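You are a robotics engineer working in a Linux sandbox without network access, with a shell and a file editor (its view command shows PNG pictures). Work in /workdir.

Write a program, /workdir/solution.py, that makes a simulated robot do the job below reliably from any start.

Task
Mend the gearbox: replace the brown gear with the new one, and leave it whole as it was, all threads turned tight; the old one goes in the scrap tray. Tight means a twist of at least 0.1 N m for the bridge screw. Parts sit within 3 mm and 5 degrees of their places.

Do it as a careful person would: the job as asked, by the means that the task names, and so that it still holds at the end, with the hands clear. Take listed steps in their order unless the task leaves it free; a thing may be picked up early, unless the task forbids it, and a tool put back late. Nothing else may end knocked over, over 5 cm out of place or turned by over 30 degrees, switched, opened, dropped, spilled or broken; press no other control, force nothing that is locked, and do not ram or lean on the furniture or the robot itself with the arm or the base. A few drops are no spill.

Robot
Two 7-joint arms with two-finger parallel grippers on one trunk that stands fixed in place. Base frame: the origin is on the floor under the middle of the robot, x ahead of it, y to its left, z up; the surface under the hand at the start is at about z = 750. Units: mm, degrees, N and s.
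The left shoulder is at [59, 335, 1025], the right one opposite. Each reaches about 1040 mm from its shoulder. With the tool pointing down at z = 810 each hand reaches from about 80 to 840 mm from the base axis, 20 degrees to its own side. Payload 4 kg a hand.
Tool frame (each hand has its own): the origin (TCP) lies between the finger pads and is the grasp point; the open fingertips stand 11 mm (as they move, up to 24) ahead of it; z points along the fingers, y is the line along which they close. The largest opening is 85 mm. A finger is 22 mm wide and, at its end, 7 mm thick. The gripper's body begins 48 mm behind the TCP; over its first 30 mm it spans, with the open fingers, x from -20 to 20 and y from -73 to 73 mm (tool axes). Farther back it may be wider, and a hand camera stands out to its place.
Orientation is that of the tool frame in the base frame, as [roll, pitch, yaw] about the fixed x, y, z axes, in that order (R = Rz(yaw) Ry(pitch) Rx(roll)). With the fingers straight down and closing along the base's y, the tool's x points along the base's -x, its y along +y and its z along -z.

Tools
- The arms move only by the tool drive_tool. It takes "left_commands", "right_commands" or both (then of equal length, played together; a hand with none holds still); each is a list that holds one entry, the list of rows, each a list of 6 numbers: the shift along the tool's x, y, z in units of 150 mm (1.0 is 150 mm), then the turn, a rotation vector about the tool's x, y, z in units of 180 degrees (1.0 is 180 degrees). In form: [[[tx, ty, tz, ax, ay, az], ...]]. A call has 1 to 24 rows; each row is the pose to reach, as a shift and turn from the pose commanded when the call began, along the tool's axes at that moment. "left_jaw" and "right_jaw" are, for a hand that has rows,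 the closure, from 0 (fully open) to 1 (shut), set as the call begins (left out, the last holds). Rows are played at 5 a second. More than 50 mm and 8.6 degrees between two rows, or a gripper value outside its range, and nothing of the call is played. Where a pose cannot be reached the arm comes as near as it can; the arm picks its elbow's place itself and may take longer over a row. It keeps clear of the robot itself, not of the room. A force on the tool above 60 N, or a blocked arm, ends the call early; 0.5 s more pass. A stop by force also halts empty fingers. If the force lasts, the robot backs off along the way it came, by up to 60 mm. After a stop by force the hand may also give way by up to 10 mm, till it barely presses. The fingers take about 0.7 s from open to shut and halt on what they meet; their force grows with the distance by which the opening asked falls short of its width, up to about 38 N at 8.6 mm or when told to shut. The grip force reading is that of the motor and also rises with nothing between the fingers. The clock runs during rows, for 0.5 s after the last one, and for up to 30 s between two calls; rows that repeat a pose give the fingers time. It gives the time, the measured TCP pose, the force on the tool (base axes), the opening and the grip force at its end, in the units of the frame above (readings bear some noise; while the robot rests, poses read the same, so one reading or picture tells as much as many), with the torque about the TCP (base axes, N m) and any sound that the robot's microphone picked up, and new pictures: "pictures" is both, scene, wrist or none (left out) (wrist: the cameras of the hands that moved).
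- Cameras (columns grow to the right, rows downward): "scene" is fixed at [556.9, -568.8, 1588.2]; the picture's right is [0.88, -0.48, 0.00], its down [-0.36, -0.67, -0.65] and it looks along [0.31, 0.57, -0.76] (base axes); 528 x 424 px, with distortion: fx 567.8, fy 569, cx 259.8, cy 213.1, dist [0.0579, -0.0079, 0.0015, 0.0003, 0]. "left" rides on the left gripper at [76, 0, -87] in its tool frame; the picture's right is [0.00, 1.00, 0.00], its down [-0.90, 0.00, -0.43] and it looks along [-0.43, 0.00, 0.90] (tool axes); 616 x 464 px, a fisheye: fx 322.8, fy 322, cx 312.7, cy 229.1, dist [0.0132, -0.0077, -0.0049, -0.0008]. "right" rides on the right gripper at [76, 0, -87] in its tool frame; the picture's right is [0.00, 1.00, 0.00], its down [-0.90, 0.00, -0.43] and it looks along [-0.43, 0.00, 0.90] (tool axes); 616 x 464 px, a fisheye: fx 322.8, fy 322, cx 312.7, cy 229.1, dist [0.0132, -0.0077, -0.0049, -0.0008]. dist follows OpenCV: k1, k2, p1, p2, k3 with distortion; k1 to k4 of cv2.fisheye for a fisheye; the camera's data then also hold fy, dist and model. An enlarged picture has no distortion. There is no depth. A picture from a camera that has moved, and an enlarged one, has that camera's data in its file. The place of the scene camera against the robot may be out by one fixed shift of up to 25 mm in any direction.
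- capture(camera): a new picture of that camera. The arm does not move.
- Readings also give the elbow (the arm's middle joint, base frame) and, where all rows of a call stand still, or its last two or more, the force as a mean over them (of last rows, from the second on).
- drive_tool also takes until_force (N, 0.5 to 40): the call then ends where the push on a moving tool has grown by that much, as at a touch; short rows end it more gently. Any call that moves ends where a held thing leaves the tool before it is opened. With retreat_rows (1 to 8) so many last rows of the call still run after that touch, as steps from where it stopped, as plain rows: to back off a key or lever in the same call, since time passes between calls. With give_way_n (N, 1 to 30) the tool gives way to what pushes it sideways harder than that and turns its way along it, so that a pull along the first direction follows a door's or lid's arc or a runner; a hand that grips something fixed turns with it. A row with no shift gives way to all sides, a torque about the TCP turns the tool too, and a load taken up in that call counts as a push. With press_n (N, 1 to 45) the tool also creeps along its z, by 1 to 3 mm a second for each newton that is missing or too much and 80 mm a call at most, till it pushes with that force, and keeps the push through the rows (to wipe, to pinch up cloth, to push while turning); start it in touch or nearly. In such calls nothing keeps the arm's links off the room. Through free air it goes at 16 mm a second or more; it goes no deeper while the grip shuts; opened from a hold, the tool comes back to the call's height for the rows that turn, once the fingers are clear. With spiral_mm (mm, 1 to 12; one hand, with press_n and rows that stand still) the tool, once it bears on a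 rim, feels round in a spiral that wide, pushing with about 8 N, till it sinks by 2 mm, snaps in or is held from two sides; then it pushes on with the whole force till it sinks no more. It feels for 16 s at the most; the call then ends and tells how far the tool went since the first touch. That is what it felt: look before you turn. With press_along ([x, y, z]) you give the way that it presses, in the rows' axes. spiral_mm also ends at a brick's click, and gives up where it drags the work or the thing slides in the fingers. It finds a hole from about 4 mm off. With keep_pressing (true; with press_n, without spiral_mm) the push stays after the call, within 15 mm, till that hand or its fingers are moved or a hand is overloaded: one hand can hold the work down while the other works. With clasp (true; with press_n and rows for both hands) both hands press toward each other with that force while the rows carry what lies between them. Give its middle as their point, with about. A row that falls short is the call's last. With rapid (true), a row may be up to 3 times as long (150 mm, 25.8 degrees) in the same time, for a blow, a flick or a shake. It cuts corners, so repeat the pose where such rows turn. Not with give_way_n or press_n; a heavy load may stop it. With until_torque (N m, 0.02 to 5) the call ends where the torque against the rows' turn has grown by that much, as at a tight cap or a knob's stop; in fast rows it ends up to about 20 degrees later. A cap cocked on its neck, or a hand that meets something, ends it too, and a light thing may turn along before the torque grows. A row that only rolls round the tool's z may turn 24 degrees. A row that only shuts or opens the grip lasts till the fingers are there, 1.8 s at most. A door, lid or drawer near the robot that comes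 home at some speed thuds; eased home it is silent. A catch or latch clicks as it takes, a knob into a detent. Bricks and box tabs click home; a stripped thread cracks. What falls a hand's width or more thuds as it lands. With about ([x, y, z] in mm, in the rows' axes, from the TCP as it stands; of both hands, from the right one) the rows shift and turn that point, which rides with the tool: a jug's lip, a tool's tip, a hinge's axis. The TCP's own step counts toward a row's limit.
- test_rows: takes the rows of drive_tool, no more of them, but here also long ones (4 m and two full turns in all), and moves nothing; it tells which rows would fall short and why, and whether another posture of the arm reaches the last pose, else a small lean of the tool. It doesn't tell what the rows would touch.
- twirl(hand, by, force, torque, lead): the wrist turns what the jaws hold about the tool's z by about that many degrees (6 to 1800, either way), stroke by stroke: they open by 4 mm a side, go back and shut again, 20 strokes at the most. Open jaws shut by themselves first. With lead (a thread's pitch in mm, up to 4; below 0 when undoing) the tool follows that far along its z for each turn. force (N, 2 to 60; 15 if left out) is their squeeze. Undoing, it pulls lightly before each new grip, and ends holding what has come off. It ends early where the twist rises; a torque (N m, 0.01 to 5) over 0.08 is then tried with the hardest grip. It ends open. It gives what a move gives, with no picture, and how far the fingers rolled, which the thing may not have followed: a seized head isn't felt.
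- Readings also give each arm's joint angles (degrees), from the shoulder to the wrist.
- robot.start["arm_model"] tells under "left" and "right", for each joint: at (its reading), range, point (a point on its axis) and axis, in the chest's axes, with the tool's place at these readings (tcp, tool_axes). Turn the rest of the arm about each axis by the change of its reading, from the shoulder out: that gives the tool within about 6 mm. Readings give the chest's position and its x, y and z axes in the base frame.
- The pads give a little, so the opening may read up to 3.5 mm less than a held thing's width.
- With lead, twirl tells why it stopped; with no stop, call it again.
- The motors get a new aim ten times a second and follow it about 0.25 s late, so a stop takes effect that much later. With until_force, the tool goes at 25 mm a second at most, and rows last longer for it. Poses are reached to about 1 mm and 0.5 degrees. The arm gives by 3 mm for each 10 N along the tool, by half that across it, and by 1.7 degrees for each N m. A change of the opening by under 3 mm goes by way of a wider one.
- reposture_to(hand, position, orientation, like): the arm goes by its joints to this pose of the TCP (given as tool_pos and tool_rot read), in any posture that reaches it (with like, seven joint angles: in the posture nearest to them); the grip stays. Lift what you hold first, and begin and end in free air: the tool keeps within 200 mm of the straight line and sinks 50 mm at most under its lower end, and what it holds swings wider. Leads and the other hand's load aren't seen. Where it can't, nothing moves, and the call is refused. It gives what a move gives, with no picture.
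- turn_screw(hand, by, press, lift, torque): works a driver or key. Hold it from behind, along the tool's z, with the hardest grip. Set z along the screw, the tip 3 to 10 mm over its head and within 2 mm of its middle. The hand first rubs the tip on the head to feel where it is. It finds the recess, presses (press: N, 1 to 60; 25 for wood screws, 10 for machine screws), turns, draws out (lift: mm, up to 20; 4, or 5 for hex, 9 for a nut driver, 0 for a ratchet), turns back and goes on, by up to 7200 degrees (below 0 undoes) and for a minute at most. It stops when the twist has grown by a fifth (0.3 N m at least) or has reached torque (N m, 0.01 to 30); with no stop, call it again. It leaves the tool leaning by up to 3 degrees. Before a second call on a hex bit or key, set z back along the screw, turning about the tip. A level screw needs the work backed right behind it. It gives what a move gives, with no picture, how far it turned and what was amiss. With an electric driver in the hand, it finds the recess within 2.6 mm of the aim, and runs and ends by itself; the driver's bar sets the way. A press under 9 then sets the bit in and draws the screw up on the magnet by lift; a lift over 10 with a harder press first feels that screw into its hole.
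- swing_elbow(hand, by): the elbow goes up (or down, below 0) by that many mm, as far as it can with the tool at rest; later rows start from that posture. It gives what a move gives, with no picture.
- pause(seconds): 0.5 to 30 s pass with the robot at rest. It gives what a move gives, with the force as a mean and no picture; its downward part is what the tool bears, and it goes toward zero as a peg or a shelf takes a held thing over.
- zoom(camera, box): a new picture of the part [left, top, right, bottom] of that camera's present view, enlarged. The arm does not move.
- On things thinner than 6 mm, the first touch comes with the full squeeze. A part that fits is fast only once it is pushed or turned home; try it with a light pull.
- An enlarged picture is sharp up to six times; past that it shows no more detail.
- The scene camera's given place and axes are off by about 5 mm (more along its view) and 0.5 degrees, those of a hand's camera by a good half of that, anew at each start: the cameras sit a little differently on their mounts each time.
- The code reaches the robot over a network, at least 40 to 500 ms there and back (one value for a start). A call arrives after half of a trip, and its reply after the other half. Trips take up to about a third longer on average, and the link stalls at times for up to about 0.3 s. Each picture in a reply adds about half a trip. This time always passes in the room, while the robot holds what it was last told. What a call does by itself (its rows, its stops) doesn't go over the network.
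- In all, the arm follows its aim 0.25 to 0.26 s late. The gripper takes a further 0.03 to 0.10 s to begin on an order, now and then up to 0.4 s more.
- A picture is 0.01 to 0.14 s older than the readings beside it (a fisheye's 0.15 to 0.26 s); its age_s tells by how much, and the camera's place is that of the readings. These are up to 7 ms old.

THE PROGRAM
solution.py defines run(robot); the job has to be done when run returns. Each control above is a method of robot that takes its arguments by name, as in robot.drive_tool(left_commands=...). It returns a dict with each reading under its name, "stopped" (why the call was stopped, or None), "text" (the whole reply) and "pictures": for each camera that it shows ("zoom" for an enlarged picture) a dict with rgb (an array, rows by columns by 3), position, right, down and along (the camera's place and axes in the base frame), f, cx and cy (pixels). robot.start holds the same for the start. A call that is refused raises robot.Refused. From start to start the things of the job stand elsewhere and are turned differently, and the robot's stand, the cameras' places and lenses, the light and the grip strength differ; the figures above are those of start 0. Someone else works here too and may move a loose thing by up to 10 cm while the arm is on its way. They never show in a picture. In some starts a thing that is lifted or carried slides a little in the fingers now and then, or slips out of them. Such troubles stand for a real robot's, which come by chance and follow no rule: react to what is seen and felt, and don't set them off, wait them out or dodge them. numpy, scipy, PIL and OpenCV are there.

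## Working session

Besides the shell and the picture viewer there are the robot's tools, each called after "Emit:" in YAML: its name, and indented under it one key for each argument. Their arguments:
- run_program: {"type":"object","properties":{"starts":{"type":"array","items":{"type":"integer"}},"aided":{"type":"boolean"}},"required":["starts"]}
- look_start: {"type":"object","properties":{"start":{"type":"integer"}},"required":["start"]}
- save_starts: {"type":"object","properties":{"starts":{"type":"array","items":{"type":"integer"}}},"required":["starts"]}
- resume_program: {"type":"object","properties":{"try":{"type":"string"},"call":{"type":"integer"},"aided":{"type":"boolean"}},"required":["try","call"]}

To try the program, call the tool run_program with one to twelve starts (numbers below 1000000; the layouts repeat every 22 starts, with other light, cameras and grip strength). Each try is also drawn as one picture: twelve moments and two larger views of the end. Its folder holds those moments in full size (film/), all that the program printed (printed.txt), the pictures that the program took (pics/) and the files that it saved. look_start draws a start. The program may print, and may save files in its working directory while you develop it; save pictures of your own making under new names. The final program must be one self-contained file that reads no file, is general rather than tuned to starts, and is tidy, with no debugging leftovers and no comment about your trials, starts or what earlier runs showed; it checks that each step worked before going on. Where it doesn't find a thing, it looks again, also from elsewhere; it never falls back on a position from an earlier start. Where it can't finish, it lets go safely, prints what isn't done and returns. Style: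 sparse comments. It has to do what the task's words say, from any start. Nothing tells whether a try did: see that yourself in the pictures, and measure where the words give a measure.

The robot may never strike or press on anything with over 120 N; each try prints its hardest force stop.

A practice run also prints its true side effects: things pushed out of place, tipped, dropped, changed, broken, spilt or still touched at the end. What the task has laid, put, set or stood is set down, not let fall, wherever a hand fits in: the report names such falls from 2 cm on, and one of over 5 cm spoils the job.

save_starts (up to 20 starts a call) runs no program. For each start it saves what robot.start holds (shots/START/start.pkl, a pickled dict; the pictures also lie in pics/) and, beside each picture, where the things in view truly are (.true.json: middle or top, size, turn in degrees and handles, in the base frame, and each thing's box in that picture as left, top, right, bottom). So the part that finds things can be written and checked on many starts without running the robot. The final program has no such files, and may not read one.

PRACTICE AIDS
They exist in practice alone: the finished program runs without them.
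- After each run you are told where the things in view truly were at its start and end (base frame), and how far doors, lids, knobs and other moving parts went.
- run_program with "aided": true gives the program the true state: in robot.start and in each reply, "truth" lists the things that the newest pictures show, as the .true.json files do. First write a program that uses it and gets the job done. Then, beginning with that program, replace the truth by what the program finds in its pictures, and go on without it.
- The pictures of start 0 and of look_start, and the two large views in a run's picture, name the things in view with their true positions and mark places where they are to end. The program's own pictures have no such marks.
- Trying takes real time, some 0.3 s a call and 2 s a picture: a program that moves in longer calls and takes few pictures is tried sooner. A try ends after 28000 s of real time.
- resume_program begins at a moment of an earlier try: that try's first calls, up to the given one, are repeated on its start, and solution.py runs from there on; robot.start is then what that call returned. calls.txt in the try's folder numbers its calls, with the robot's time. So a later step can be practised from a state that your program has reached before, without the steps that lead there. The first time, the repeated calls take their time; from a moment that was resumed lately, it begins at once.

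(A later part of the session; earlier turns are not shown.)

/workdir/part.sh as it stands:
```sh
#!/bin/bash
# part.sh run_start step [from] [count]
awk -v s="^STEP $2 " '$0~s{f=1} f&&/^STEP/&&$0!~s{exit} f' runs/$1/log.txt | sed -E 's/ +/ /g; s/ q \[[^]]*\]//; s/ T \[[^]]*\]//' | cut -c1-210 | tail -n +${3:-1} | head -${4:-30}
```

Emit:
run_program:
  starts: [0,1,2,3,4,5,6,7,8,9,11,13]
  aided: true

```text
start 0: the program ran to its end; ended at 485 s after 195 calls; force stops 0; side effects: none; picture: runs/037_start0/film.png
truly, at the start (base frame, mm): new gear middle [728.0, -194.0, 772.0], turned 78.0 degrees; blue output gear middle [646.0, -56.0, 832.0], turned 3.0 degrees; red bearing bridge middle [646.0, -22.0, 852.0], turned -90.0 degrees; bridge screw middle [646.0, 50.0, 844.0], turned -90.0 degrees; bridge screw middle [646.0, -94.0, 844.0], turned -90.0 degrees; brown gear middle [646.0, -18.0, 827.0], turned 84.0 degrees; drive scrap top [640.0, 242.0, 762.0], turned -90.0 degrees; yellow cross screwdriver middle [572.0, -210.0, 773.0], turned -90.0 degrees; scrap tray middle [640.0, 242.0, 770.0], turned -90.0 degrees; gearbox frame middle [646.0, -22.0, 803.0], turned -90.0 degrees; repair board middle [620.0, -20.0, 759.0], turned -90.0 degrees; ball bearing middle [785.0, -200.0, 753.0], turned -90.0 degrees; tight bore of the green idler wheel middle [800.0, -260.0, 758.0], slid to 0.0 (shut 0.0, open 5.0); green idler wheel middle [800.0, -260.0, 756.0], turned -90.0 degrees; parts scale tare button middle [789.0, -115.0, 769.0], slid to -0.0 (shut 0.0, open 2.0)
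truly, at the end (base frame, mm): new gear middle [646.0, -19.0, 827.0], turned 135.0 degrees; blue output gear middle [645.0, -57.0, 832.0], turned -7.0 degrees; red bearing bridge middle [570.0, 99.0, 775.0], turned -90.0 degrees; bridge screw middle [570.0, 172.0, 767.0], turned -58.0 degrees; bridge screw middle [570.0, 28.0, 767.0], turned -64.0 degrees; brown gear middle [641.0, 242.0, 777.0], turned 130.0 degrees; drive scrap top [640.0, 242.0, 762.0], turned -90.0 degrees; yellow cross screwdriver middle [572.0, -210.0, 773.0], turned -90.0 degrees; scrap tray middle [640.0, 242.0, 770.0], turned -90.0 degrees; thumb nut middle [800.0, 360.0, 764.0], turned -63.0 degrees; clamp plate middle [800.0, 360.0, 762.0], turned -63.0 degrees; short printed finger link middle [825.0, 505.0, 754.0], turned -114.0 degrees
truly, parts that move: tight bore of the green idler wheel slides from 0 (shut) to 5 (open) mm: 0 at the start, 0 to 0 on the way, 0 at the end; parts scale tare button slides from 0 (shut) to 2 (open) mm: -0 at the start, -0 to -0 on the way, -0 at the end
0: 29s; 1: 109s; 2: 125s; 3: 28s; Could not lay the blue gear aside: the blue gear slipped out of the fingers
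4: 30s; 5: 34s; 6: 48s; 7: 45s; The gearbox is mended.

start 1: the program ran to its end; ended at 472 s after 198 calls; force stops 0; side effects: none; picture: runs/037_start1/film.png
truly, at the start (base frame, mm): new gear middle [735.0, -248.0, 770.0], turned 31.0 degrees; blue output gear middle [646.0, -56.0, 832.0], turned 3.0 degrees; red bearing bridge middle [646.0, -22.0, 852.0], turned -90.0 degrees; bridge screw middle [646.0, 50.0, 844.0], turned -90.0 degrees; bridge screw middle [646.0, -94.0, 844.0], turned -90.0 degrees; brown gear middle [646.0, -18.0, 827.0], turned 84.0 degrees; drive scrap top [640.0, 242.0, 762.0], turned -90.0 degrees; scrap tray middle [640.0, 242.0, 770.0], turned -90.0 degrees; yellow cross screwdriver middle [572.0, -210.0, 773.0], turned -90.0 degrees; gearbox frame middle [646.0, -22.0, 803.0], turned -90.0 degrees; repair board middle [620.0, -20.0, 759.0], turned -90.0 degrees
truly, at the end (base frame, mm): new gear middle [646.0, -17.0, 827.0], turned 71.0 degrees; blue output gear middle [646.0, -55.0, 832.0], turned -5.0 degrees; red bearing bridge middle [571.0, 101.0, 775.0], turned -90.0 degrees; bridge screw middle [571.0, 173.0, 767.0], turned -62.0 degrees; bridge screw middle [571.0, 29.0, 767.0], turned -66.0 degrees; brown gear middle [640.0, 242.0, 777.0], turned 130.0 degrees; drive scrap top [640.0, 242.0, 762.0], turned -90.0 degrees; yellow cross screwdriver middle [572.0, -210.0, 773.0], turned -90.0 degrees; scrap tray middle [640.0, 242.0, 770.0], turned -90.0 degrees; thumb nut middle [800.0, 360.0, 764.0], turned -63.0 degrees; clamp plate middle [800.0, 360.0, 762.0], turned -63.0 degrees; short printed finger link middle [825.0, 505.0, 754.0], turned -114.0 degrees; tight bore of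 the green idler wheel middle [800.0, -260.0, 758.0], slid to 0.0 (shut 0.0, open 5.0)
truly, parts that move: parts scale tare button slides from 0 (shut) to 2 (open) mm: -0 at the start, -0 to -0 on the way, -0 at the end; tight bore of the green idler wheel slides from 0 (shut) to 5 (open) mm: 0 at the start, 0 to 0 on the way, 0 at the end
0: 28s; 1: 105s; 2: 123s; 3: 27s; Could not lay the blue gear aside: the blue gear slipped out of the fingers
4: 28s; 5: 33s; 6: 50s; 7: 44s; The gearbox is mended.

start 2: the program ran to its end; ended at 458 s after 196 calls; force stops 0; side effects: none; picture: runs/037_start2/film.png
truly, at the start (base frame, mm): new gear middle [749.0, -130.0, 773.0], turned -104.0 degrees; blue output gear middle [696.0, 44.0, 832.0], turned 3.0 degrees; red bearing bridge middle [696.0, 78.0, 852.0], turned -90.0 degrees; bridge screw middle [696.0, 150.0, 844.0], turned -90.0 degrees; bridge screw middle [696.0, 6.0, 844.0], turned -90.0 degrees; brown gear middle [696.0, 82.0, 827.0], turned 84.0 degrees; drive scrap top [690.0, 342.0, 762.0], turned -90.0 degrees; yellow cross screwdriver middle [622.0, -110.0, 773.0], turned -90.0 degrees; scrap tray middle [690.0, 342.0, 770.0], turned -90.0 degrees; gearbox frame middle [696.0, 78.0, 803.0], turned -90.0 degrees; repair board middle [670.0, 80.0, 759.0], turned -90.0 degrees; ball bearing middle [835.0, -100.0, 753.0], turned -90.0 degrees; green idler wheel middle [850.0, -160.0, 756.0], turned -90.0 degrees; parts scale tare button middle [839.0, -15.0, 769.0], slid to -0.0 (shut 0.0, open 2.0)
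truly, at the end (base frame, mm): new gear middle [696.0, 82.0, 827.0], turned -45.0 degrees; blue output gear middle [696.0, 44.0, 832.0], turned -7.0 degrees; red bearing bridge middle [621.0, 199.0, 775.0], turned -90.0 degrees; bridge screw middle [621.0, 271.0, 767.0], turned -56.0 degrees; bridge screw middle [621.0, 127.0, 767.0], turned -81.0 degrees; brown gear middle [691.0, 341.0, 777.0], turned 140.0 degrees; drive scrap top [690.0, 342.0, 762.0], turned -90.0 degrees; scrap tray middle [690.0, 342.0, 770.0], turned -90.0 degrees; yellow cross screwdriver middle [622.0, -110.0, 773.0], turned -90.0 degrees
truly, parts that move: parts scale tare button slides from 0 (shut) to 2 (open) mm: -0 at the start, -0 to -0 on the way, -0 at the end; tight bore of the green idler wheel slides from 0 (shut) to 5 (open) mm: 0 at the start, 0 to 0 on the way, 0 at the end
0: 27s; 1: 127s; 2: 105s; 3: 25s; Could not lay the blue gear aside: the blue gear slipped out of the fingers
4: 27s; 5: 31s; 6: 44s; 7: 42s; The gearbox is mended.

start 3: the program ran to its end; ended at 464 s after 196 calls; force stops 0; side effects: none; picture: runs/037_start3/film.png
truly, at the start (base frame, mm): new gear middle [768.0, -271.0, 773.0], turned 95.0 degrees; blue output gear middle [696.0, -56.0, 832.0], turned 3.0 degrees; red bearing bridge middle [696.0, -22.0, 852.0], turned -90.0 degrees; bridge screw middle [696.0, 50.0, 844.0], turned -90.0 degrees; bridge screw middle [696.0, -94.0, 844.0], turned -90.0 degrees; brown gear middle [696.0, -18.0, 827.0], turned 84.0 degrees; drive scrap top [690.0, 242.0, 762.0], turned -90.0 degrees; yellow cross screwdriver middle [622.0, -210.0, 773.0], turned -90.0 degrees; gearbox frame middle [696.0, -22.0, 803.0],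 turned -90.0 degrees
truly, at the end (base frame, mm): new gear middle [695.0, -19.0, 827.0], turned 135.0 degrees; blue output gear middle [695.0, -56.0, 832.0], turned -7.0 degrees; red bearing bridge middle [620.0, 99.0, 775.0], turned -91.0 degrees; bridge screw middle [621.0, 171.0, 767.0], turned -69.0 degrees; bridge screw middle [619.0, 27.0, 767.0], turned -63.0 degrees; brown gear middle [689.0, 241.0, 777.0], turned 130.0 degrees; drive scrap top [690.0, 242.0, 762.0], turned -90.0 degrees; yellow cross screwdriver middle [622.0, -210.0, 773.0], turned -90.0 degrees; scrap tray middle [690.0, 242.0, 770.0], turned -90.0 degrees
truly, parts that move: parts scale tare button slides from 0 (shut) to 2 (open) mm: -0 at the start, -0 to -0 on the way, -0 at the end; tight bore of the green idler wheel slides from 0 (shut) to 5 (open) mm: 0 at the start, 0 to 0 on the way, 0 at the end
0: 27s; 1: 109s; 2: 126s; 3: 26s; 4: 30s; Could not put the brown gear in the scrap tray: the brown gear slipped out of the fingers
5: 31s; 6: 43s; 7: 44s; The gearbox is mended.

start 4: the program ran to its end; ended at 440 s after 196 calls; force stops 0; side effects: none; picture: runs/037_start4/film.png
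truly, at the start (base frame, mm): new gear middle [663.0, -268.0, 773.0], turned -57.0 degrees; blue output gear middle [596.0, -106.0, 832.0], turned 3.0 degrees; red bearing bridge middle [596.0, -72.0, 852.0], turned -90.0 degrees; bridge screw middle [596.0, 0.0, 844.0], turned -90.0 degrees; bridge screw middle [596.0, -144.0, 844.0], turned -90.0 degrees; brown gear middle [596.0, -68.0, 827.0], turned 84.0 degrees; drive scrap top [590.0, 192.0, 762.0], turned -90.0 degrees; yellow cross screwdriver middle [522.0, -260.0, 773.0], turned -90.0 degrees; gearbox frame middle [596.0, -72.0, 803.0], turned -90.0 degrees; repair board middle [570.0, -70.0, 759.0], turned -90.0 degrees; scrap tray middle [590.0, 192.0, 770.0], turned -90.0 degrees; ball bearing middle [735.0, -250.0, 753.0], turned -90.0 degrees; tight bore of the green idler wheel middle [750.0, -310.0, 758.0], slid to 0.0 (shut 0.0, open 5.0); green idler wheel middle [750.0, -310.0, 756.0], turned -90.0 degrees; parts scale tare button middle [739.0, -165.0, 769.0], slid to -0.0 (shut 0.0, open 2.0)
truly, at the end (base frame, mm): new gear middle [596.0, -68.0, 827.0], turned -19.0 degrees; blue output gear middle [595.0, -106.0, 832.0], turned -5.0 degrees; red bearing bridge middle [520.0, 50.0, 775.0], turned -90.0 degrees; bridge screw middle [521.0, 122.0, 767.0], turned -62.0 degrees; bridge screw middle [520.0, -22.0, 767.0], turned -66.0 degrees; brown gear middle [590.0, 191.0, 777.0], turned 120.0 degrees; drive scrap top [590.0, 192.0, 762.0], turned -90.0 degrees; yellow cross screwdriver middle [522.0, -260.0, 773.0], turned -90.0 degrees; scrap tray middle [590.0, 192.0, 770.0], turned -90.0 degrees; short printed finger link middle [775.0, 455.0, 754.0], turned -114.0 degrees; tight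 bore of the green idler wheel middle [750.0, -310.0, 758.0], slid to 0.0 (shut 0.0, open 5.0); green idler wheel middle [750.0, -310.0, 756.0], turned -90.0 degrees; clamp plate middle [750.0, 310.0, 762.0], turned -63.0 degrees; ball bearing middle [735.0, -250.0, 753.0], turned -90.0 degrees; long printed finger link middle [815.0, 485.0, 754.0], turned -38.0 degrees; home key middle [747.0, 704.0, 778.0], slid to -0.0 (shut 0.0, open 2.0)
truly, parts that move: tight bore of the green idler wheel slides from 0 (shut) to 5 (open) mm: 0 at the start, 0 to 0 on the way, 0 at the end; parts scale tare button slides from 0 (shut) to 2 (open) mm: -0 at the start, -0 to -0 on the way, -0 at the end; home key slides from 0 (shut) to 2 (open) mm: -0 at the start, -0 to -0 on the way, -0 at the end
0: 27s; 1: 97s; 2: 116s; 3: 25s; 4: 28s; Could not put the brown gear in the scrap tray: the brown gear slipped out of the fingers
5: 32s; 6: 42s; 7: 46s; The gearbox is mended.

start 5: the program ran to its end; ended at 443 s after 197 calls; force stops 0; side effects: drive worn was dropped, not set down; picture: runs/037_start5/film.png
truly, at the start (base frame, mm): new gear middle [742.0, -186.0, 773.0], turned -4.0 degrees; blue output gear middle [696.0, -6.0, 832.0], turned 3.0 degrees; red bearing bridge middle [696.0, 28.0, 852.0], turned -90.0 degrees; bridge screw middle [696.0, 100.0, 844.0], turned -90.0 degrees; bridge screw middle [696.0, -44.0, 844.0], turned -90.0 degrees; brown gear middle [696.0, 32.0, 827.0], turned 84.0 degrees; drive scrap top [690.0, 292.0, 762.0], turned -90.0 degrees; yellow cross screwdriver middle [622.0, -160.0, 773.0], turned -90.0 degrees
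truly, at the end (base frame, mm): new gear middle [742.0, -186.0, 773.0], turned -4.0 degrees; blue output gear middle [736.0, 208.0, 768.0], turned 50.0 degrees; red bearing bridge middle [620.0, 151.0, 775.0], turned -90.0 degrees; bridge screw middle [620.0, 223.0, 767.0], turned -64.0 degrees; bridge screw middle [620.0, 79.0, 767.0], turned -67.0 degrees; brown gear middle [649.0, 167.0, 787.0], turned 109.0 degrees; drive scrap top [690.0, 292.0, 762.0], turned -90.0 degrees; scrap tray middle [690.0, 292.0, 770.0], turned -90.0 degrees; yellow cross screwdriver middle [622.0, -160.0, 773.0], turned -90.0 degrees
truly, parts that move: parts scale tare button slides from 0 (shut) to 2 (open) mm: -0 at the start, -0 to -0 on the way, -0 at the end; tight bore of the green idler wheel slides from 0 (shut) to 5 (open) mm: 0 at the start, 0 to 0 on the way, 0 at the end
0: 27s; 1: 112s; 2: 121s; 3: 26s; 4: 30s; Could not put the brown gear in the scrap tray: the brown gear slipped out of the fingers
Could not put the brown gear in the scrap tray: the brown gear is not in sight
Could not put the brown gear in the scrap tray: the brown gear is not in sight
Could not put the brown gear in the scrap tray: the brown gear is not in sight
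Not done: put the brown gear in the scrap tray; fit the new gear; fit the blue gear

start 6: the program ran to its end; ended at 490 s after 202 calls; force stops 0; side effects: none; picture: runs/037_start6/film.png
truly, at the start (base frame, mm): new gear middle [711.0, -251.0, 773.0], turned -68.0 degrees; blue output gear middle [646.0, -56.0, 832.0], turned 3.0 degrees; red bearing bridge middle [646.0, -22.0, 852.0], turned -90.0 degrees; bridge screw middle [646.0, -94.0, 844.0], turned -90.0 degrees; brown gear middle [646.0, -18.0, 827.0], turned 84.0 degrees; drive scrap top [640.0, 242.0, 762.0], turned -90.0 degrees; yellow cross screwdriver middle [572.0, -210.0, 773.0], turned -90.0 degrees; gearbox frame middle [646.0, -22.0, 803.0], turned -90.0 degrees; scrap tray middle [640.0, 242.0, 770.0], turned -90.0 degrees; repair board middle [620.0, -20.0, 759.0], turned -90.0 degrees
truly, at the end (base frame, mm): new gear middle [646.0, -18.0, 827.0], turned -7.0 degrees; blue output gear middle [646.0, -56.0, 832.0], turned 3.0 degrees; red bearing bridge middle [571.0, 99.0, 775.0], turned -90.0 degrees; bridge screw middle [572.0, 172.0, 767.0], turned -54.0 degrees; bridge screw middle [571.0, 28.0, 767.0], turned -46.0 degrees; brown gear middle [639.0, 240.0, 777.0], turned 130.0 degrees; drive scrap top [640.0, 242.0, 762.0], turned -90.0 degrees; yellow cross screwdriver middle [572.0, -210.0, 773.0], turned -90.0 degrees; scrap tray middle [640.0, 242.0, 770.0], turned -90.0 degrees; thumb nut middle [800.0, 360.0, 764.0], turned -63.0 degrees; clamp plate middle [800.0, 360.0, 762.0], turned -63.0 degrees; short printed finger link middle [825.0, 505.0, 754.0], turned -114.0 degrees
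truly, parts that move: parts scale tare button slides from 0 (shut) to 2 (open) mm: -0 at the start, -0 to -0 on the way, -0 at the end; tight bore of the green idler wheel slides from 0 (shut) to 5 (open) mm: 0 at the start, 0 to 0 on the way, 0 at the end
0: 29s; 1: 106s; 2: 129s; 3: 27s; 4: 31s; 5: 35s; Could not fit the new gear: the new gear slipped out of the fingers
6: 49s; 7: 45s; The gearbox is mended.

start 7: the program ran to its end; ended at 460 s after 200 calls; force stops 0; side effects: none; picture: runs/037_start7/film.png
truly, at the start (base frame, mm): new gear middle [753.0, -301.0, 773.0], turned 21.0 degrees; blue output gear middle [696.0, -106.0, 832.0], turned 3.0 degrees; red bearing bridge middle [696.0, -72.0, 852.0], turned -90.0 degrees; bridge screw middle [696.0, 0.0, 844.0], turned -90.0 degrees; bridge screw middle [696.0, -144.0, 844.0], turned -90.0 degrees; brown gear middle [696.0, -68.0, 827.0], turned 84.0 degrees; drive scrap top [690.0, 192.0, 762.0], turned -90.0 degrees; yellow cross screwdriver middle [622.0, -260.0, 773.0], turned -90.0 degrees; scrap tray middle [690.0, 192.0, 770.0], turned -90.0 degrees; gearbox frame middle [696.0, -72.0, 803.0], turned -90.0 degrees; repair board middle [670.0, -70.0, 759.0], turned -90.0 degrees
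truly, at the end (base frame, mm): new gear middle [696.0, -68.0, 827.0], turned 70.0 degrees; blue output gear middle [696.0, -106.0, 832.0], turned -4.0 degrees; red bearing bridge middle [620.0, 51.0, 775.0], turned -90.0 degrees; bridge screw middle [619.0, 122.0, 767.0], turned -60.0 degrees; bridge screw middle [619.0, -22.0, 767.0], turned -57.0 degrees; brown gear middle [689.0, 192.0, 777.0], turned 120.0 degrees; drive scrap top [690.0, 192.0, 762.0], turned -90.0 degrees; yellow cross screwdriver middle [622.0, -260.0, 773.0], turned -90.0 degrees; scrap tray middle [690.0, 192.0, 770.0], turned -90.0 degrees
truly, parts that move: parts scale tare button slides from 0 (shut) to 2 (open) mm: -0 at the start, -0 to -0 on the way, -0 at the end; tight bore of the green idler wheel slides from 0 (shut) to 5 (open) mm: 0 at the start, 0 to 0 on the way, 0 at the end
0: 26s; 1: 106s; 2: 111s; 3: 40s; 4: 30s; 5: 31s; Could not fit the new gear: the new gear slipped out of the fingers
6: 38s; 7: 41s; The gearbox is mended.

start 8: the program ran to its end; ended at 385 s after 158 calls; force stops 0; side effects: drive base tipped; drive base was pushed out of place; picture: runs/037_start8/film.png
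truly, at the start (base frame, mm): new gear middle [706.0, -166.0, 773.0], turned 171.0 degrees; blue output gear middle [646.0, -6.0, 832.0], turned 3.0 degrees; red bearing bridge middle [646.0, 28.0, 852.0], turned -90.0 degrees; bridge screw middle [646.0, 100.0, 844.0], turned -90.0 degrees; bridge screw middle [646.0, -44.0, 844.0], turned -90.0 degrees; brown gear middle [646.0, 32.0, 827.0], turned 84.0 degrees; drive scrap top [640.0, 292.0, 762.0], turned -90.0 degrees; yellow cross screwdriver middle [572.0, -160.0, 773.0], turned -90.0 degrees; gearbox frame middle [646.0, 28.0, 803.0], turned -90.0 degrees; repair board middle [620.0, 30.0, 759.0], turned -90.0 degrees; ball bearing middle [785.0, -150.0, 753.0], turned -90.0 degrees; green idler wheel middle [800.0, -210.0, 756.0], turned -90.0 degrees; scrap tray middle [640.0, 292.0, 770.0], turned -90.0 degrees; parts scale tare button middle [789.0, -65.0, 769.0], slid to -0.0 (shut 0.0, open 2.0)
truly, at the end (base frame, mm): new gear middle [706.0, -166.0, 773.0], turned 171.0 degrees; blue output gear middle [576.0, -26.0, 798.0], turned 92.0 degrees; red bearing bridge middle [548.0, 9.0, 784.0], turned -93.0 degrees; bridge screw middle [554.0, 79.0, 794.0], turned -88.0 degrees; bridge screw middle [508.0, 17.0, 754.0], turned -57.0 degrees; brown gear middle [580.0, 12.0, 797.0], turned 92.0 degrees; drive scrap top [640.0, 292.0, 762.0], turned -90.0 degrees; scrap tray middle [640.0, 292.0, 770.0], turned -90.0 degrees; yellow cross screwdriver middle [572.0, -160.0, 773.0], turned -90.0 degrees; thumb nut middle [800.0, 410.0, 764.0], turned -63.0 degrees; clamp plate middle [800.0, 410.0, 762.0], turned -63.0 degrees
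truly, parts that move: parts scale tare button slides from 0 (shut) to 2 (open) mm: -0 at the start, -0 to -0 on the way, -0 at the end; tight bore of the green idler wheel slides from 0 (shut) to 5 (open) mm: 0 at the start, 0 to 0 on the way, 0 at the end
0: 27s; 1: 104s; 2: 116s; Could not lay the bridge aside: the bridge slipped out of the fingers
Could not lay the bridge aside: the bridge slipped out of the fingers
Could not lay the bridge aside: the bridge is not in sight
Could not lay the bridge aside: the bridge is not in sight
Not done: lay the bridge aside; lay the blue gear aside; put the brown gear in the scrap tray; fit the new gear; fit the blue gear

start 9: the program ran to its end; ended at 462 s after 198 calls; force stops 0; side effects: none; picture: runs/037_start9/film.png
truly, at the start (base frame, mm): new gear middle [791.0, -95.0, 770.0], turned 6.0 degrees; blue output gear middle [696.0, 44.0, 832.0], turned 3.0 degrees; red bearing bridge middle [696.0, 78.0, 852.0], turned -90.0 degrees; bridge screw middle [696.0, 150.0, 844.0], turned -90.0 degrees; bridge screw middle [696.0, 6.0, 844.0], turned -90.0 degrees; brown gear middle [696.0, 82.0, 827.0], turned 84.0 degrees; drive scrap top [690.0, 342.0, 762.0], turned -90.0 degrees; scrap tray middle [690.0, 342.0, 770.0], turned -90.0 degrees; yellow cross screwdriver middle [622.0, -110.0, 773.0], turned -90.0 degrees; gearbox frame middle [696.0, 78.0, 803.0], turned -90.0 degrees; repair board middle [670.0, 80.0, 759.0], turned -90.0 degrees; thumb nut middle [850.0, 460.0, 764.0], turned -63.0 degrees; clamp plate middle [850.0, 460.0, 762.0], turned -63.0 degrees
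truly, at the end (base frame, mm): new gear middle [696.0, 83.0, 827.0], turned 45.0 degrees; blue output gear middle [696.0, 45.0, 832.0], turned 7.0 degrees; red bearing bridge middle [621.0, 200.0, 775.0], turned -90.0 degrees; bridge screw middle [622.0, 271.0, 767.0], turned -63.0 degrees; bridge screw middle [622.0, 127.0, 767.0], turned -63.0 degrees; brown gear middle [691.0, 341.0, 777.0], turned 140.0 degrees; drive scrap top [690.0, 342.0, 762.0], turned -90.0 degrees; scrap tray middle [690.0, 342.0, 770.0], turned -90.0 degrees; yellow cross screwdriver middle [622.0, -110.0, 773.0], turned -90.0 degrees
truly, parts that move: parts scale tare button slides from 0 (shut) to 2 (open) mm: -0 at the start, -0 to -0 on the way, -0 at the end; tight bore of the green idler wheel slides from 0 (shut) to 5 (open) mm: 0 at the start, 0 to 0 on the way, 0 at the end
0: 26s; 1: 128s; 2: 103s; 3: 26s; 4: 28s; 5: 31s; 6: 45s; Could not fit the blue gear: the blue gear slipped out of the fingers
7: 38s; The gearbox is mended.

start 11: the program ran to its end; ended at 449 s after 203 calls; force stops 0; side effects: none; picture: runs/037_start11/film.png
truly, at the start (base frame, mm): new gear middle [694.0, -123.0, 769.0], turned -54.0 degrees; blue output gear middle [596.0, -6.0, 832.0], turned 3.0 degrees; red bearing bridge middle [596.0, 28.0, 852.0], turned -90.0 degrees; bridge screw middle [596.0, 100.0, 844.0], turned -90.0 degrees; bridge screw middle [596.0, -44.0, 844.0], turned -90.0 degrees; brown gear middle [596.0, 32.0, 827.0], turned 84.0 degrees; drive scrap top [590.0, 292.0, 762.0], turned -90.0 degrees; yellow cross screwdriver middle [522.0, -160.0, 773.0], turned -90.0 degrees; scrap tray middle [590.0, 292.0, 770.0], turned -90.0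 degrees; gearbox frame middle [596.0, 28.0, 803.0], turned -90.0 degrees; repair board middle [570.0, 30.0, 759.0], turned -90.0 degrees; parts tray middle [775.0, 215.0, 760.0], turned -90.0 degrees; parts scale tare button middle [739.0, -65.0, 769.0], slid to -0.0 (shut 0.0, open 2.0); ball bearing middle [735.0, -150.0, 753.0], turned -90.0 degrees; thumb nut middle [750.0, 410.0, 764.0], turned -63.0 degrees; clamp plate middle [750.0, 410.0, 762.0], turned -63.0 degrees
truly, at the end (base frame, mm): new gear middle [595.0, 32.0, 827.0], turned -7.0 degrees; blue output gear middle [595.0, -7.0, 832.0], turned 17.0 degrees; red bearing bridge middle [520.0, 150.0, 775.0], turned -90.0 degrees; bridge screw middle [521.0, 222.0, 767.0], turned -71.0 degrees; bridge screw middle [521.0, 78.0, 767.0], turned -83.0 degrees; brown gear middle [590.0, 291.0, 777.0], turned 130.0 degrees; drive scrap top [590.0, 292.0, 762.0], turned -90.0 degrees; scrap tray middle [590.0, 292.0, 770.0], turned -90.0 degrees; thumb nut middle [750.0, 410.0, 764.0], turned -63.0 degrees; clamp plate middle [750.0, 410.0, 762.0], turned -63.0 degrees; yellow cross screwdriver middle [522.0, -160.0, 773.0], turned -90.0 degrees; short printed finger link middle [775.0, 555.0, 754.0], turned -114.0 degrees; toothed pulley middle [825.0, 455.0, 758.0], turned -90.0 degrees; tight bore of the green idler wheel middle [750.0, -210.0, 758.0], slid to 0.0 (shut 0.0, open 5.0); green idler wheel middle [750.0, -210.0, 756.0], turned -90.0 degrees
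truly, parts that move: parts scale tare button slides from 0 (shut) to 2 (open) mm: -0 at the start, -0 to -0 on the way, -0 at the end; tight bore of the green idler wheel slides from 0 (shut) to 5 (open) mm: 0 at the start, 0 to 0 on the way, 0 at the end
0: 27s; 1: 101s; 2: 113s; 3: 26s; 4: 30s; 5: 34s; 6: 45s; Could not fit the blue gear: the blue gear slipped out of the fingers
7: 39s; The gearbox is mended.

start 13: the program ran to its end; ended at 475 s after 188 calls; force stops 0; side effects: none; picture: runs/037_start13/film.png
truly, at the start (base frame, mm): new gear middle [749.0, -319.0, 769.0], turned -136.0 degrees; blue output gear middle [646.0, -156.0, 832.0], turned 3.0 degrees; red bearing bridge middle [646.0, -122.0, 852.0], turned -90.0 degrees; bridge screw middle [646.0, -50.0, 844.0], turned -90.0 degrees; bridge screw middle [646.0, -194.0, 844.0], turned -90.0 degrees; brown gear middle [646.0, -118.0, 827.0], turned 84.0 degrees; drive scrap top [640.0, 142.0, 762.0], turned -90.0 degrees; yellow cross screwdriver middle [572.0, -310.0, 773.0], turned -90.0 degrees; gearbox frame middle [646.0, -122.0, 803.0], turned -90.0 degrees; repair board middle [620.0, -120.0, 759.0], turned -90.0 degrees; scrap tray middle [640.0, 142.0, 770.0], turned -90.0 degrees; parts scale tare button middle [789.0, -215.0, 769.0], slid to -0.0 (shut 0.0, open 2.0); ball bearing middle [785.0, -300.0, 753.0], turned -90.0 degrees
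truly, at the end (base frame, mm): new gear middle [749.0, -319.0, 769.0], turned -136.0 degrees; blue output gear middle [655.0, 37.0, 772.0], turned -69.0 degrees; red bearing bridge middle [571.0, 0.0, 775.0], turned -90.0 degrees; bridge screw middle [570.0, 72.0, 767.0], turned -53.0 degrees; bridge screw middle [571.0, -72.0, 767.0], turned -64.0 degrees; brown gear middle [646.0, -117.0, 827.0], turned 84.0 degrees; drive scrap top [640.0, 142.0, 762.0], turned -90.0 degrees; yellow cross screwdriver middle [572.0, -310.0, 773.0], turned -90.0 degrees; tight bore of the green idler wheel middle [800.0, -360.0, 758.0], slid to 0.0 (shut 0.0, open 5.0); green idler wheel middle [800.0, -360.0, 756.0], turned -90.0 degrees; ball bearing middle [785.0, -300.0, 753.0], turned -90.0 degrees; scrap tray middle [640.0, 142.0, 770.0], turned -90.0 degrees; gearbox frame middle [646.0, -122.0, 803.0], turned -90.0 degrees; repair board middle [620.0, -120.0, 759.0], turned -90.0 degrees
truly, parts that move: parts scale tare button slides from 0 (shut) to 2 (open) mm: -0 at the start, -0 to -0 on the way, -0 at the end; tight bore of the green idler wheel slides from 0 (shut) to 5 (open) mm: 0 at the start, 0 to 0 on the way, 0 at the end
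0: 30s; 1: 111s; 2: 112s; 3: 46s; Could not lay the blue gear aside: the blue gear slipped out of the fingers
Could not lay the blue gear aside: the blue gear is not in sight
Could not lay the blue gear aside: the blue gear is not in sight
Could not lay the blue gear aside: the blue gear is not in sight
Not done: lay the blue gear aside; put the brown gear in the scrap tray; fit the new gear; fit the blue gear
```

```bash
cd /workdir; for s in 1 2; do ./part.sh 037_start8 $s | wc -l; ./part.sh 037_start8 $s 1 100 | tail -12 | cut -c1-190; done; ./part.sh 037_start8 3 1 50 | cut -c1-200
```

```text
28
 #27 89.2 r n16 [646.2 -43.4 874.7] e [0.28 0.49 0.5 ] [ 0.1 -0.2 0. ] F [ 1.6 -0.5 -0.2] gap 16.6 0.0 
 #28 96.2 r n16 [646.4 -43.7 874.6] e [ 0.48 0.19 -0.5 ] [-0. -0.1 0. ] F [-0.3 -0.1 1.3] gap 10.1 23.0 {'until_torque': 1} 
 #29 103.2 r n17 [645.5 -43.9 874.2] e [-0.42 -0.01 0. ] [ 0.2 -0.3 0.2] F [ 0.5 -0.5 0.6] gap 15.6 0.0 
 #30 109.5 r n16 [645.9 -44.2 875.1] e [-0.02 -0.31 0. ] [-0.1 -0.2 0.1] F [-0.4 0.5 0.5] gap 11.0 22.8 {'until_torque': 1} 
 #31 115.6 r n16 [645.9 -43.4 874.7] e [-0.02 0.49 0.5 ] [ 0. -0.2 -0.4] F [0.8 0.5 0.1] gap 15.6 0.0 
 #32 121.9 r n16 [646.4 -44. 875.4] e [ 0.48 -0.11 0.3 ] [-0. -0.4 0. ] F [-0.4 0.7 0.1] gap 10.5 22.7 {'until_torque': 1} 
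 #33 123.4 r n5 [646.3 -44.1 877. ] e [ 0.38 -0.21 -0.1 ] [-0. -0.4 -0.2] F [ 0.1 -0.1 -0.7] gap 10.5 22.9 
 #34 125.2 r n5 [646.3 -44.4 878.4] e [ 0.38 -0.51 -0.2 ] [-0. -0.4 -0.2] F [-0.7 -0.2 0.2] gap 10.5 23.1 
 #35 126.0 r n1 [646.3 -44. 875.2] e [ 0.38 -0.11 0.6 ] [-0. -0.4 -0.2] F [-0.6 0.1 1.6] gap 10.5 22.5 
 #36 126.9 r n1 [646.1 -44. 874.4] e [ 0.18 -0.11 -0.2 ] [-0.4 0. -0.2] F [-1.4 0.2 -0.2] gap 15.6 0.1 
 #37 127.7 r n1 [646.2 -44.6 892.4] e [ 0.19 -0.48 -0.12] [-0.2 0.1 -0.1] F [-0.4 0. 0.4] gap 15.6 0.1 
 #38 130.4 r n7 [645.8 -43.4 893.4] e [-0.21 0.72 0.88] [ 0.1 -0.2 -0. ] F [ 0.2 -0.8 0.7] gap 15.6 0.0 
30
 #61 207.3 l n17 [645.6 99.5 873.1] e [-0.62 0.02 -1.2 ] [-0.1 -0.1 -0.1] F [-0.6 0.2 -0.7] gap 16.3 0.0 
 #62 213.6 l n16 [645.7 99.8 874.5] e [-0.52 0.32 -0.7 ] [ 0.1 0.2 -0.1] F [-0.7 0.4 -0.8] gap 11.1 22.7 {'until_torque': 1} 
 #63 219.9 l n17 [646.4 99.3 874.1] e [ 0.18 -0.18 -0.2 ] [-0.1 -0.1 -0.2] F [ 0.1 -0.9 -0.6] gap 15.4 0.1 
 #64 226.0 l n16 [645.9 99.6 874.4] e [-0.32 0.12 -0.8 ] [ 0. -0. 0.] F [-0.1 1.3 0.2] gap 10.9 22.8 {'until_torque': 1} 
 #65 232.1 l n17 [646. 99.8 873.9] e [-0.22 0.32 -0.4 ] [-0.1 -0.1 -0.3] F [-0.2 0.1 0.3] gap 15.6 0.2 
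 #66 238.2 l n16 [646. 99.3 874.8] e [-0.22 -0.18 -0.4 ] [ 0.2 -0.1 -0.2] F [-0.1 0. -0.1] gap 10.5 22.6 {'until_torque': 1} 
 #67 239.8 l n5 [645.8 99.7 876.5] e [-0.42 0.22 -0.7 ] [ 0.2 -0.1 -0.4] F [-0.1 0.1 0.2] gap 10.5 23.3 
 #68 241.4 l n5 [645.5 99.8 878.6] e [-0.72 0.32 -0.1 ] [ 0.2 -0.1 -0.4] F [-0.1 0. -0.5] gap 10.5 22.6 
 #69 242.1 l n1 [645.8 99.6 874.4] e [-0.42 0.12 -0.3 ] [ 0.2 -0.1 -0.4] F [-0.3 -1. 0.5] gap 10.5 22.6 
 #70 243.1 l n1 [645.8 99.6 874.3] e [-0.42 0.12 -0.4 ] [ 0.2 -0.1 0.1] F [ 0.1 0.5 -0.8] gap 15.7 0.0 
 #71 243.9 l n1 [645.8 99.3 893.3] e [-0.28 -0.12 0.29] [ 0.1 -0. 0.1] F [-0.5 0.3 0. ] gap 15.7 0.2 
 #72 246.5 l n7 [646.4 100.2 892.8] e [ 0.32 0.78 -0.21] [ 0.3 -0.1 -0.3] F [-0.6 -0.5 0.3] gap 15.7 0.1 
STEP 3 lay the bridge aside after call 72
 #73 247.3 l n1 [646.5 99.9 909.6] e [ 0.31 0.35 -0.29] [ 0. 0.2 -0.1] F [ 0.1 0.3 -0.8] gap 15.7 0.1 
 #74 249.2 l n6 [552.3 207.1 934.2] e [ 0.33 -0.69 -0.81] [ 0. 0.1 -0.1] F [ 0.1 0.4 -0.1] gap 85.2 0.0 
 #75 picture 9 left
 find_rests [569.9 149.76 765.72]
 #76 253.1 l n15 [645.5 19.8 907.6] e [-0.33 -0.03 -0.68] [-0. -0.1 -0. ] F [ 0.1 -0.5 -0.5] gap 59.8 0.0 
 #77 picture 10 left
 fit BRIDGE [644.89 27.58 848.79] yaw -0.04 tilt [0. 0.] moved [-1.06 0.1 0.06] 0.94 in tool [-25.51 0.71 53.2 ]
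 #78 254.6 l n1 [644.7 20. 885.4] e [-0.16 0.05 -0.12] [-0. -0.2 -0.1] F [ 0.6 -0.6 0. ] gap 31.7 0.0 
 #79 257.3 l n11 [644.4 20. 863.3] e [-0.32 0.04 -0.16] [-0. -0.1 -0.1] F [0.4 0.2 0.3] gap 31.7 0.0 {'until_force': 4} 
 #80 258.9 l n3 [645.4 20. 863.4] e [ 0.68 0.04 -0.06] [-0. -0.2 -0. ] F [ 3.1 -0.9 0.1] gap 22.0 22.7 
 #81 MISHAP the bridge slipped out of the fingers [644.6 20.1 883.6] 0.0 14 ['stopped in row 14 (left hand): the held thing left the tool; the commanded pose is now the measured one']
 #82 263.5 l n1 [644.6 20.1 883.5] e [ 0. 0. -0.1] [0. 0. 0.] F [0.1 0.2 0.1] gap 5.9 0.0 
 #83 265.3 l n4 [644.6 19.8 909.6] e [ 0. -0.16 -0.22] [ 0. -0. -0.1] F [-0.1 0.4 0.2] gap 5.9 0.0 {'until_force': 20} 
 #84 268.8 l n14 [ 479.3 440.3 1021.3] e [-0.64 0.28 1.19] [-0.2 0.1 0.1] F [ 0.3 0.2 -0.7] gap 5.9 0.1 
STEP 3 lay the bridge aside after call 84
 #85 271.8 l n12 [ 582.6 26.9 1015.9] e [ 0.2 -0.79 -0.23] [0. 0. 0.] F [0. 0.2 0.5] gap 85.4 0.2 
 #86 picture 11 left
 #87 275.9 l n16 [645.6 31.4 978.5] e [-0.14 0.06 -0.95] [0. 0.1 0. ] F [ 0.3 -0.3 -0.1] gap 85.4 0.1 
 #88 picture 12 left
 #89 279.2 l n13 [584.8 59.8 960.7] e [-0.1 0.11 -0.18] [-0. 0.2 -0. ] F [-0.2 -0.1 0.6] gap 85.4 0.1 
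 #90 picture 13 left
 #91 282.5 l n13 [643.3 26.8 979.9] e [-0.06 0.2 -0.04] [ 0.2 -0.2 0.1] F [ 0. -0.7 0.8] gap 85.4 0.0 
 #92 picture 14 left
 fit BRIDGE [645.58 27.79 848.32] yaw -0.19 tilt [-0.08 -0.05] moved [ 0.13 -0.69 -0.41] 0.84 in tool [ 3.69 -0.69 130.28]
 #93 287.6 l n20 [646. 20.1 908.3] e [ 0.35 -0.06 0.17] [-0. 0. -0.2] F [0.3 0. 1. ] gap 60.3 0.0 
 #94 picture 15 left
 fit BRIDGE [645.65 28. 848.71] yaw -0.11 tilt [-0.08 -0.05] moved [0.07 0.2 0.39] 0.88 in tool [-25.82 0.02 54.11]
 #95 289.1 l n1 [644.4 20.9 885.4] e [-1.13 0.48 -0.07] [0.1 0. 0.1] F [-0.3 1. -0.1] gap 32.5 0.0 
 #96 291.9 l n11 [645.4 20.4 863.3] e [-0.17 0.02 -0.13] [0.1 0. 0.1] F [ 0.4 -0.6 -0.5] gap 32.5 0.1 {'until_force': 4} 
 #97 293.5 l n3 [645.4 20.4 863.5] e [-0.17 0.02 0.07] [0.1 0. 0.1] F [ 0.2 0. -0.2] gap 22.2 22.5 
 #98 296.9 l n14 [645.8 20.4 882.7] e [ 0.23 0.02 -0.73] [-0.1 0. 0.2] F [-0.9 1.7 -2.5] gap 22.2 22.9 {'until_force': 10} 
 #99 MISHAP the bridge slipped out of the fingers [568.9 141.8 889.8] 6.5 6 ['stopped in row 6 (left hand): the held thing left the tool; the commanded pose is now the measured one']
 #100 300.1 l n1 [570.4 142.1 894.2] e [0. 0. 0.] [0. 0. 0.] F [-1. 0.2 -0.8] gap 12.8 0.1 ['heard: thud']
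 #101 302.0 l n2 [570.6 141.8 909.1] e [ 0.2 -0.3 -0.9] [-0. 0. 0.] F [-1.9 0.6 2.9] gap 12.5 0.0 {'until_force': 20} 
 #102 306.2 l n14 [ 480. 438.8 1020.2] e [ 0. -0.78 0.13] [-0. 0.1 0.1] F [ 1. -0.2 0.7] gap 12.8 0.1 
STEP 3 lay the bridge aside after call 102
 #103 309.2 l n12 [ 582.3 27.7 1015.6] e [-0.08 -0.03 -0.48] [ 0.2 -0.1 -0.1] F [ 0.3 0.2 -0.7] gap 85.2 0.1 
 #104 picture 16 left
 #105 311.2 l n6 [522.3 147.3 933.1] e [-0.46 -0.57 -0.04] [ 0.2 -0.1 -0.1] F [ 0.3 -0.4 0.2] gap 85.2 0.2 
 #106 picture 17 left
 #107 315.0 l n14 [551.1 44.9 916.6] e [-1.9 -5.73 6.6 ] [-0.4 -0.8 -0.9] F [-5.4 -4.2 10.2] gap 83.9 0.0 
 #108 316.1 l n3 [550.3 37.9 911.8] e [ -2.7 -12.73 14.85] [-0.8 -2.4 -1.6] F [-7.7 -9.4 22.5] gap 83.9 0.1 
 #109 picture 18 left
 #110 317.1 l n1 [551.1 44.1 916. ] e [-1.9 -6.53 6. ] [-0.6 -1. -1. ] F [-5.2 -4.1 9.1] gap 83.9 0.1 
 #111 319.9 l n11 [493.9 81.2 910.3] e [ 0.23 -0.24 0.15] [0.1 0. 0. ] F [0.2 0. 0.5] gap 85.5 0.0 
 #112 321.2 l n3 [494.1 80.8 876.9] e [ 0.58 -0.79 -0.95] [-0.2 -0.1 -0. ] F [ 0.3 1.1 -0.5] gap 85.5 0.0 
 #113 picture 19 left
 #114 322.9 l n1 [493.6 81.3 909.7] e [ 0.07 -0.26 -0.27] [-0.1 -0.1 -0. ] F [ 0.4 -0.6 -0.3] gap 85.5 0.1 
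 #115 325.9 l n11 [550. 46.2 909.4] e [-0.24 0.15 -0.4 ] [-0. -0.2 0.1] F [ 0.3 -0.4 0. ] gap 85.5 0.0 
```

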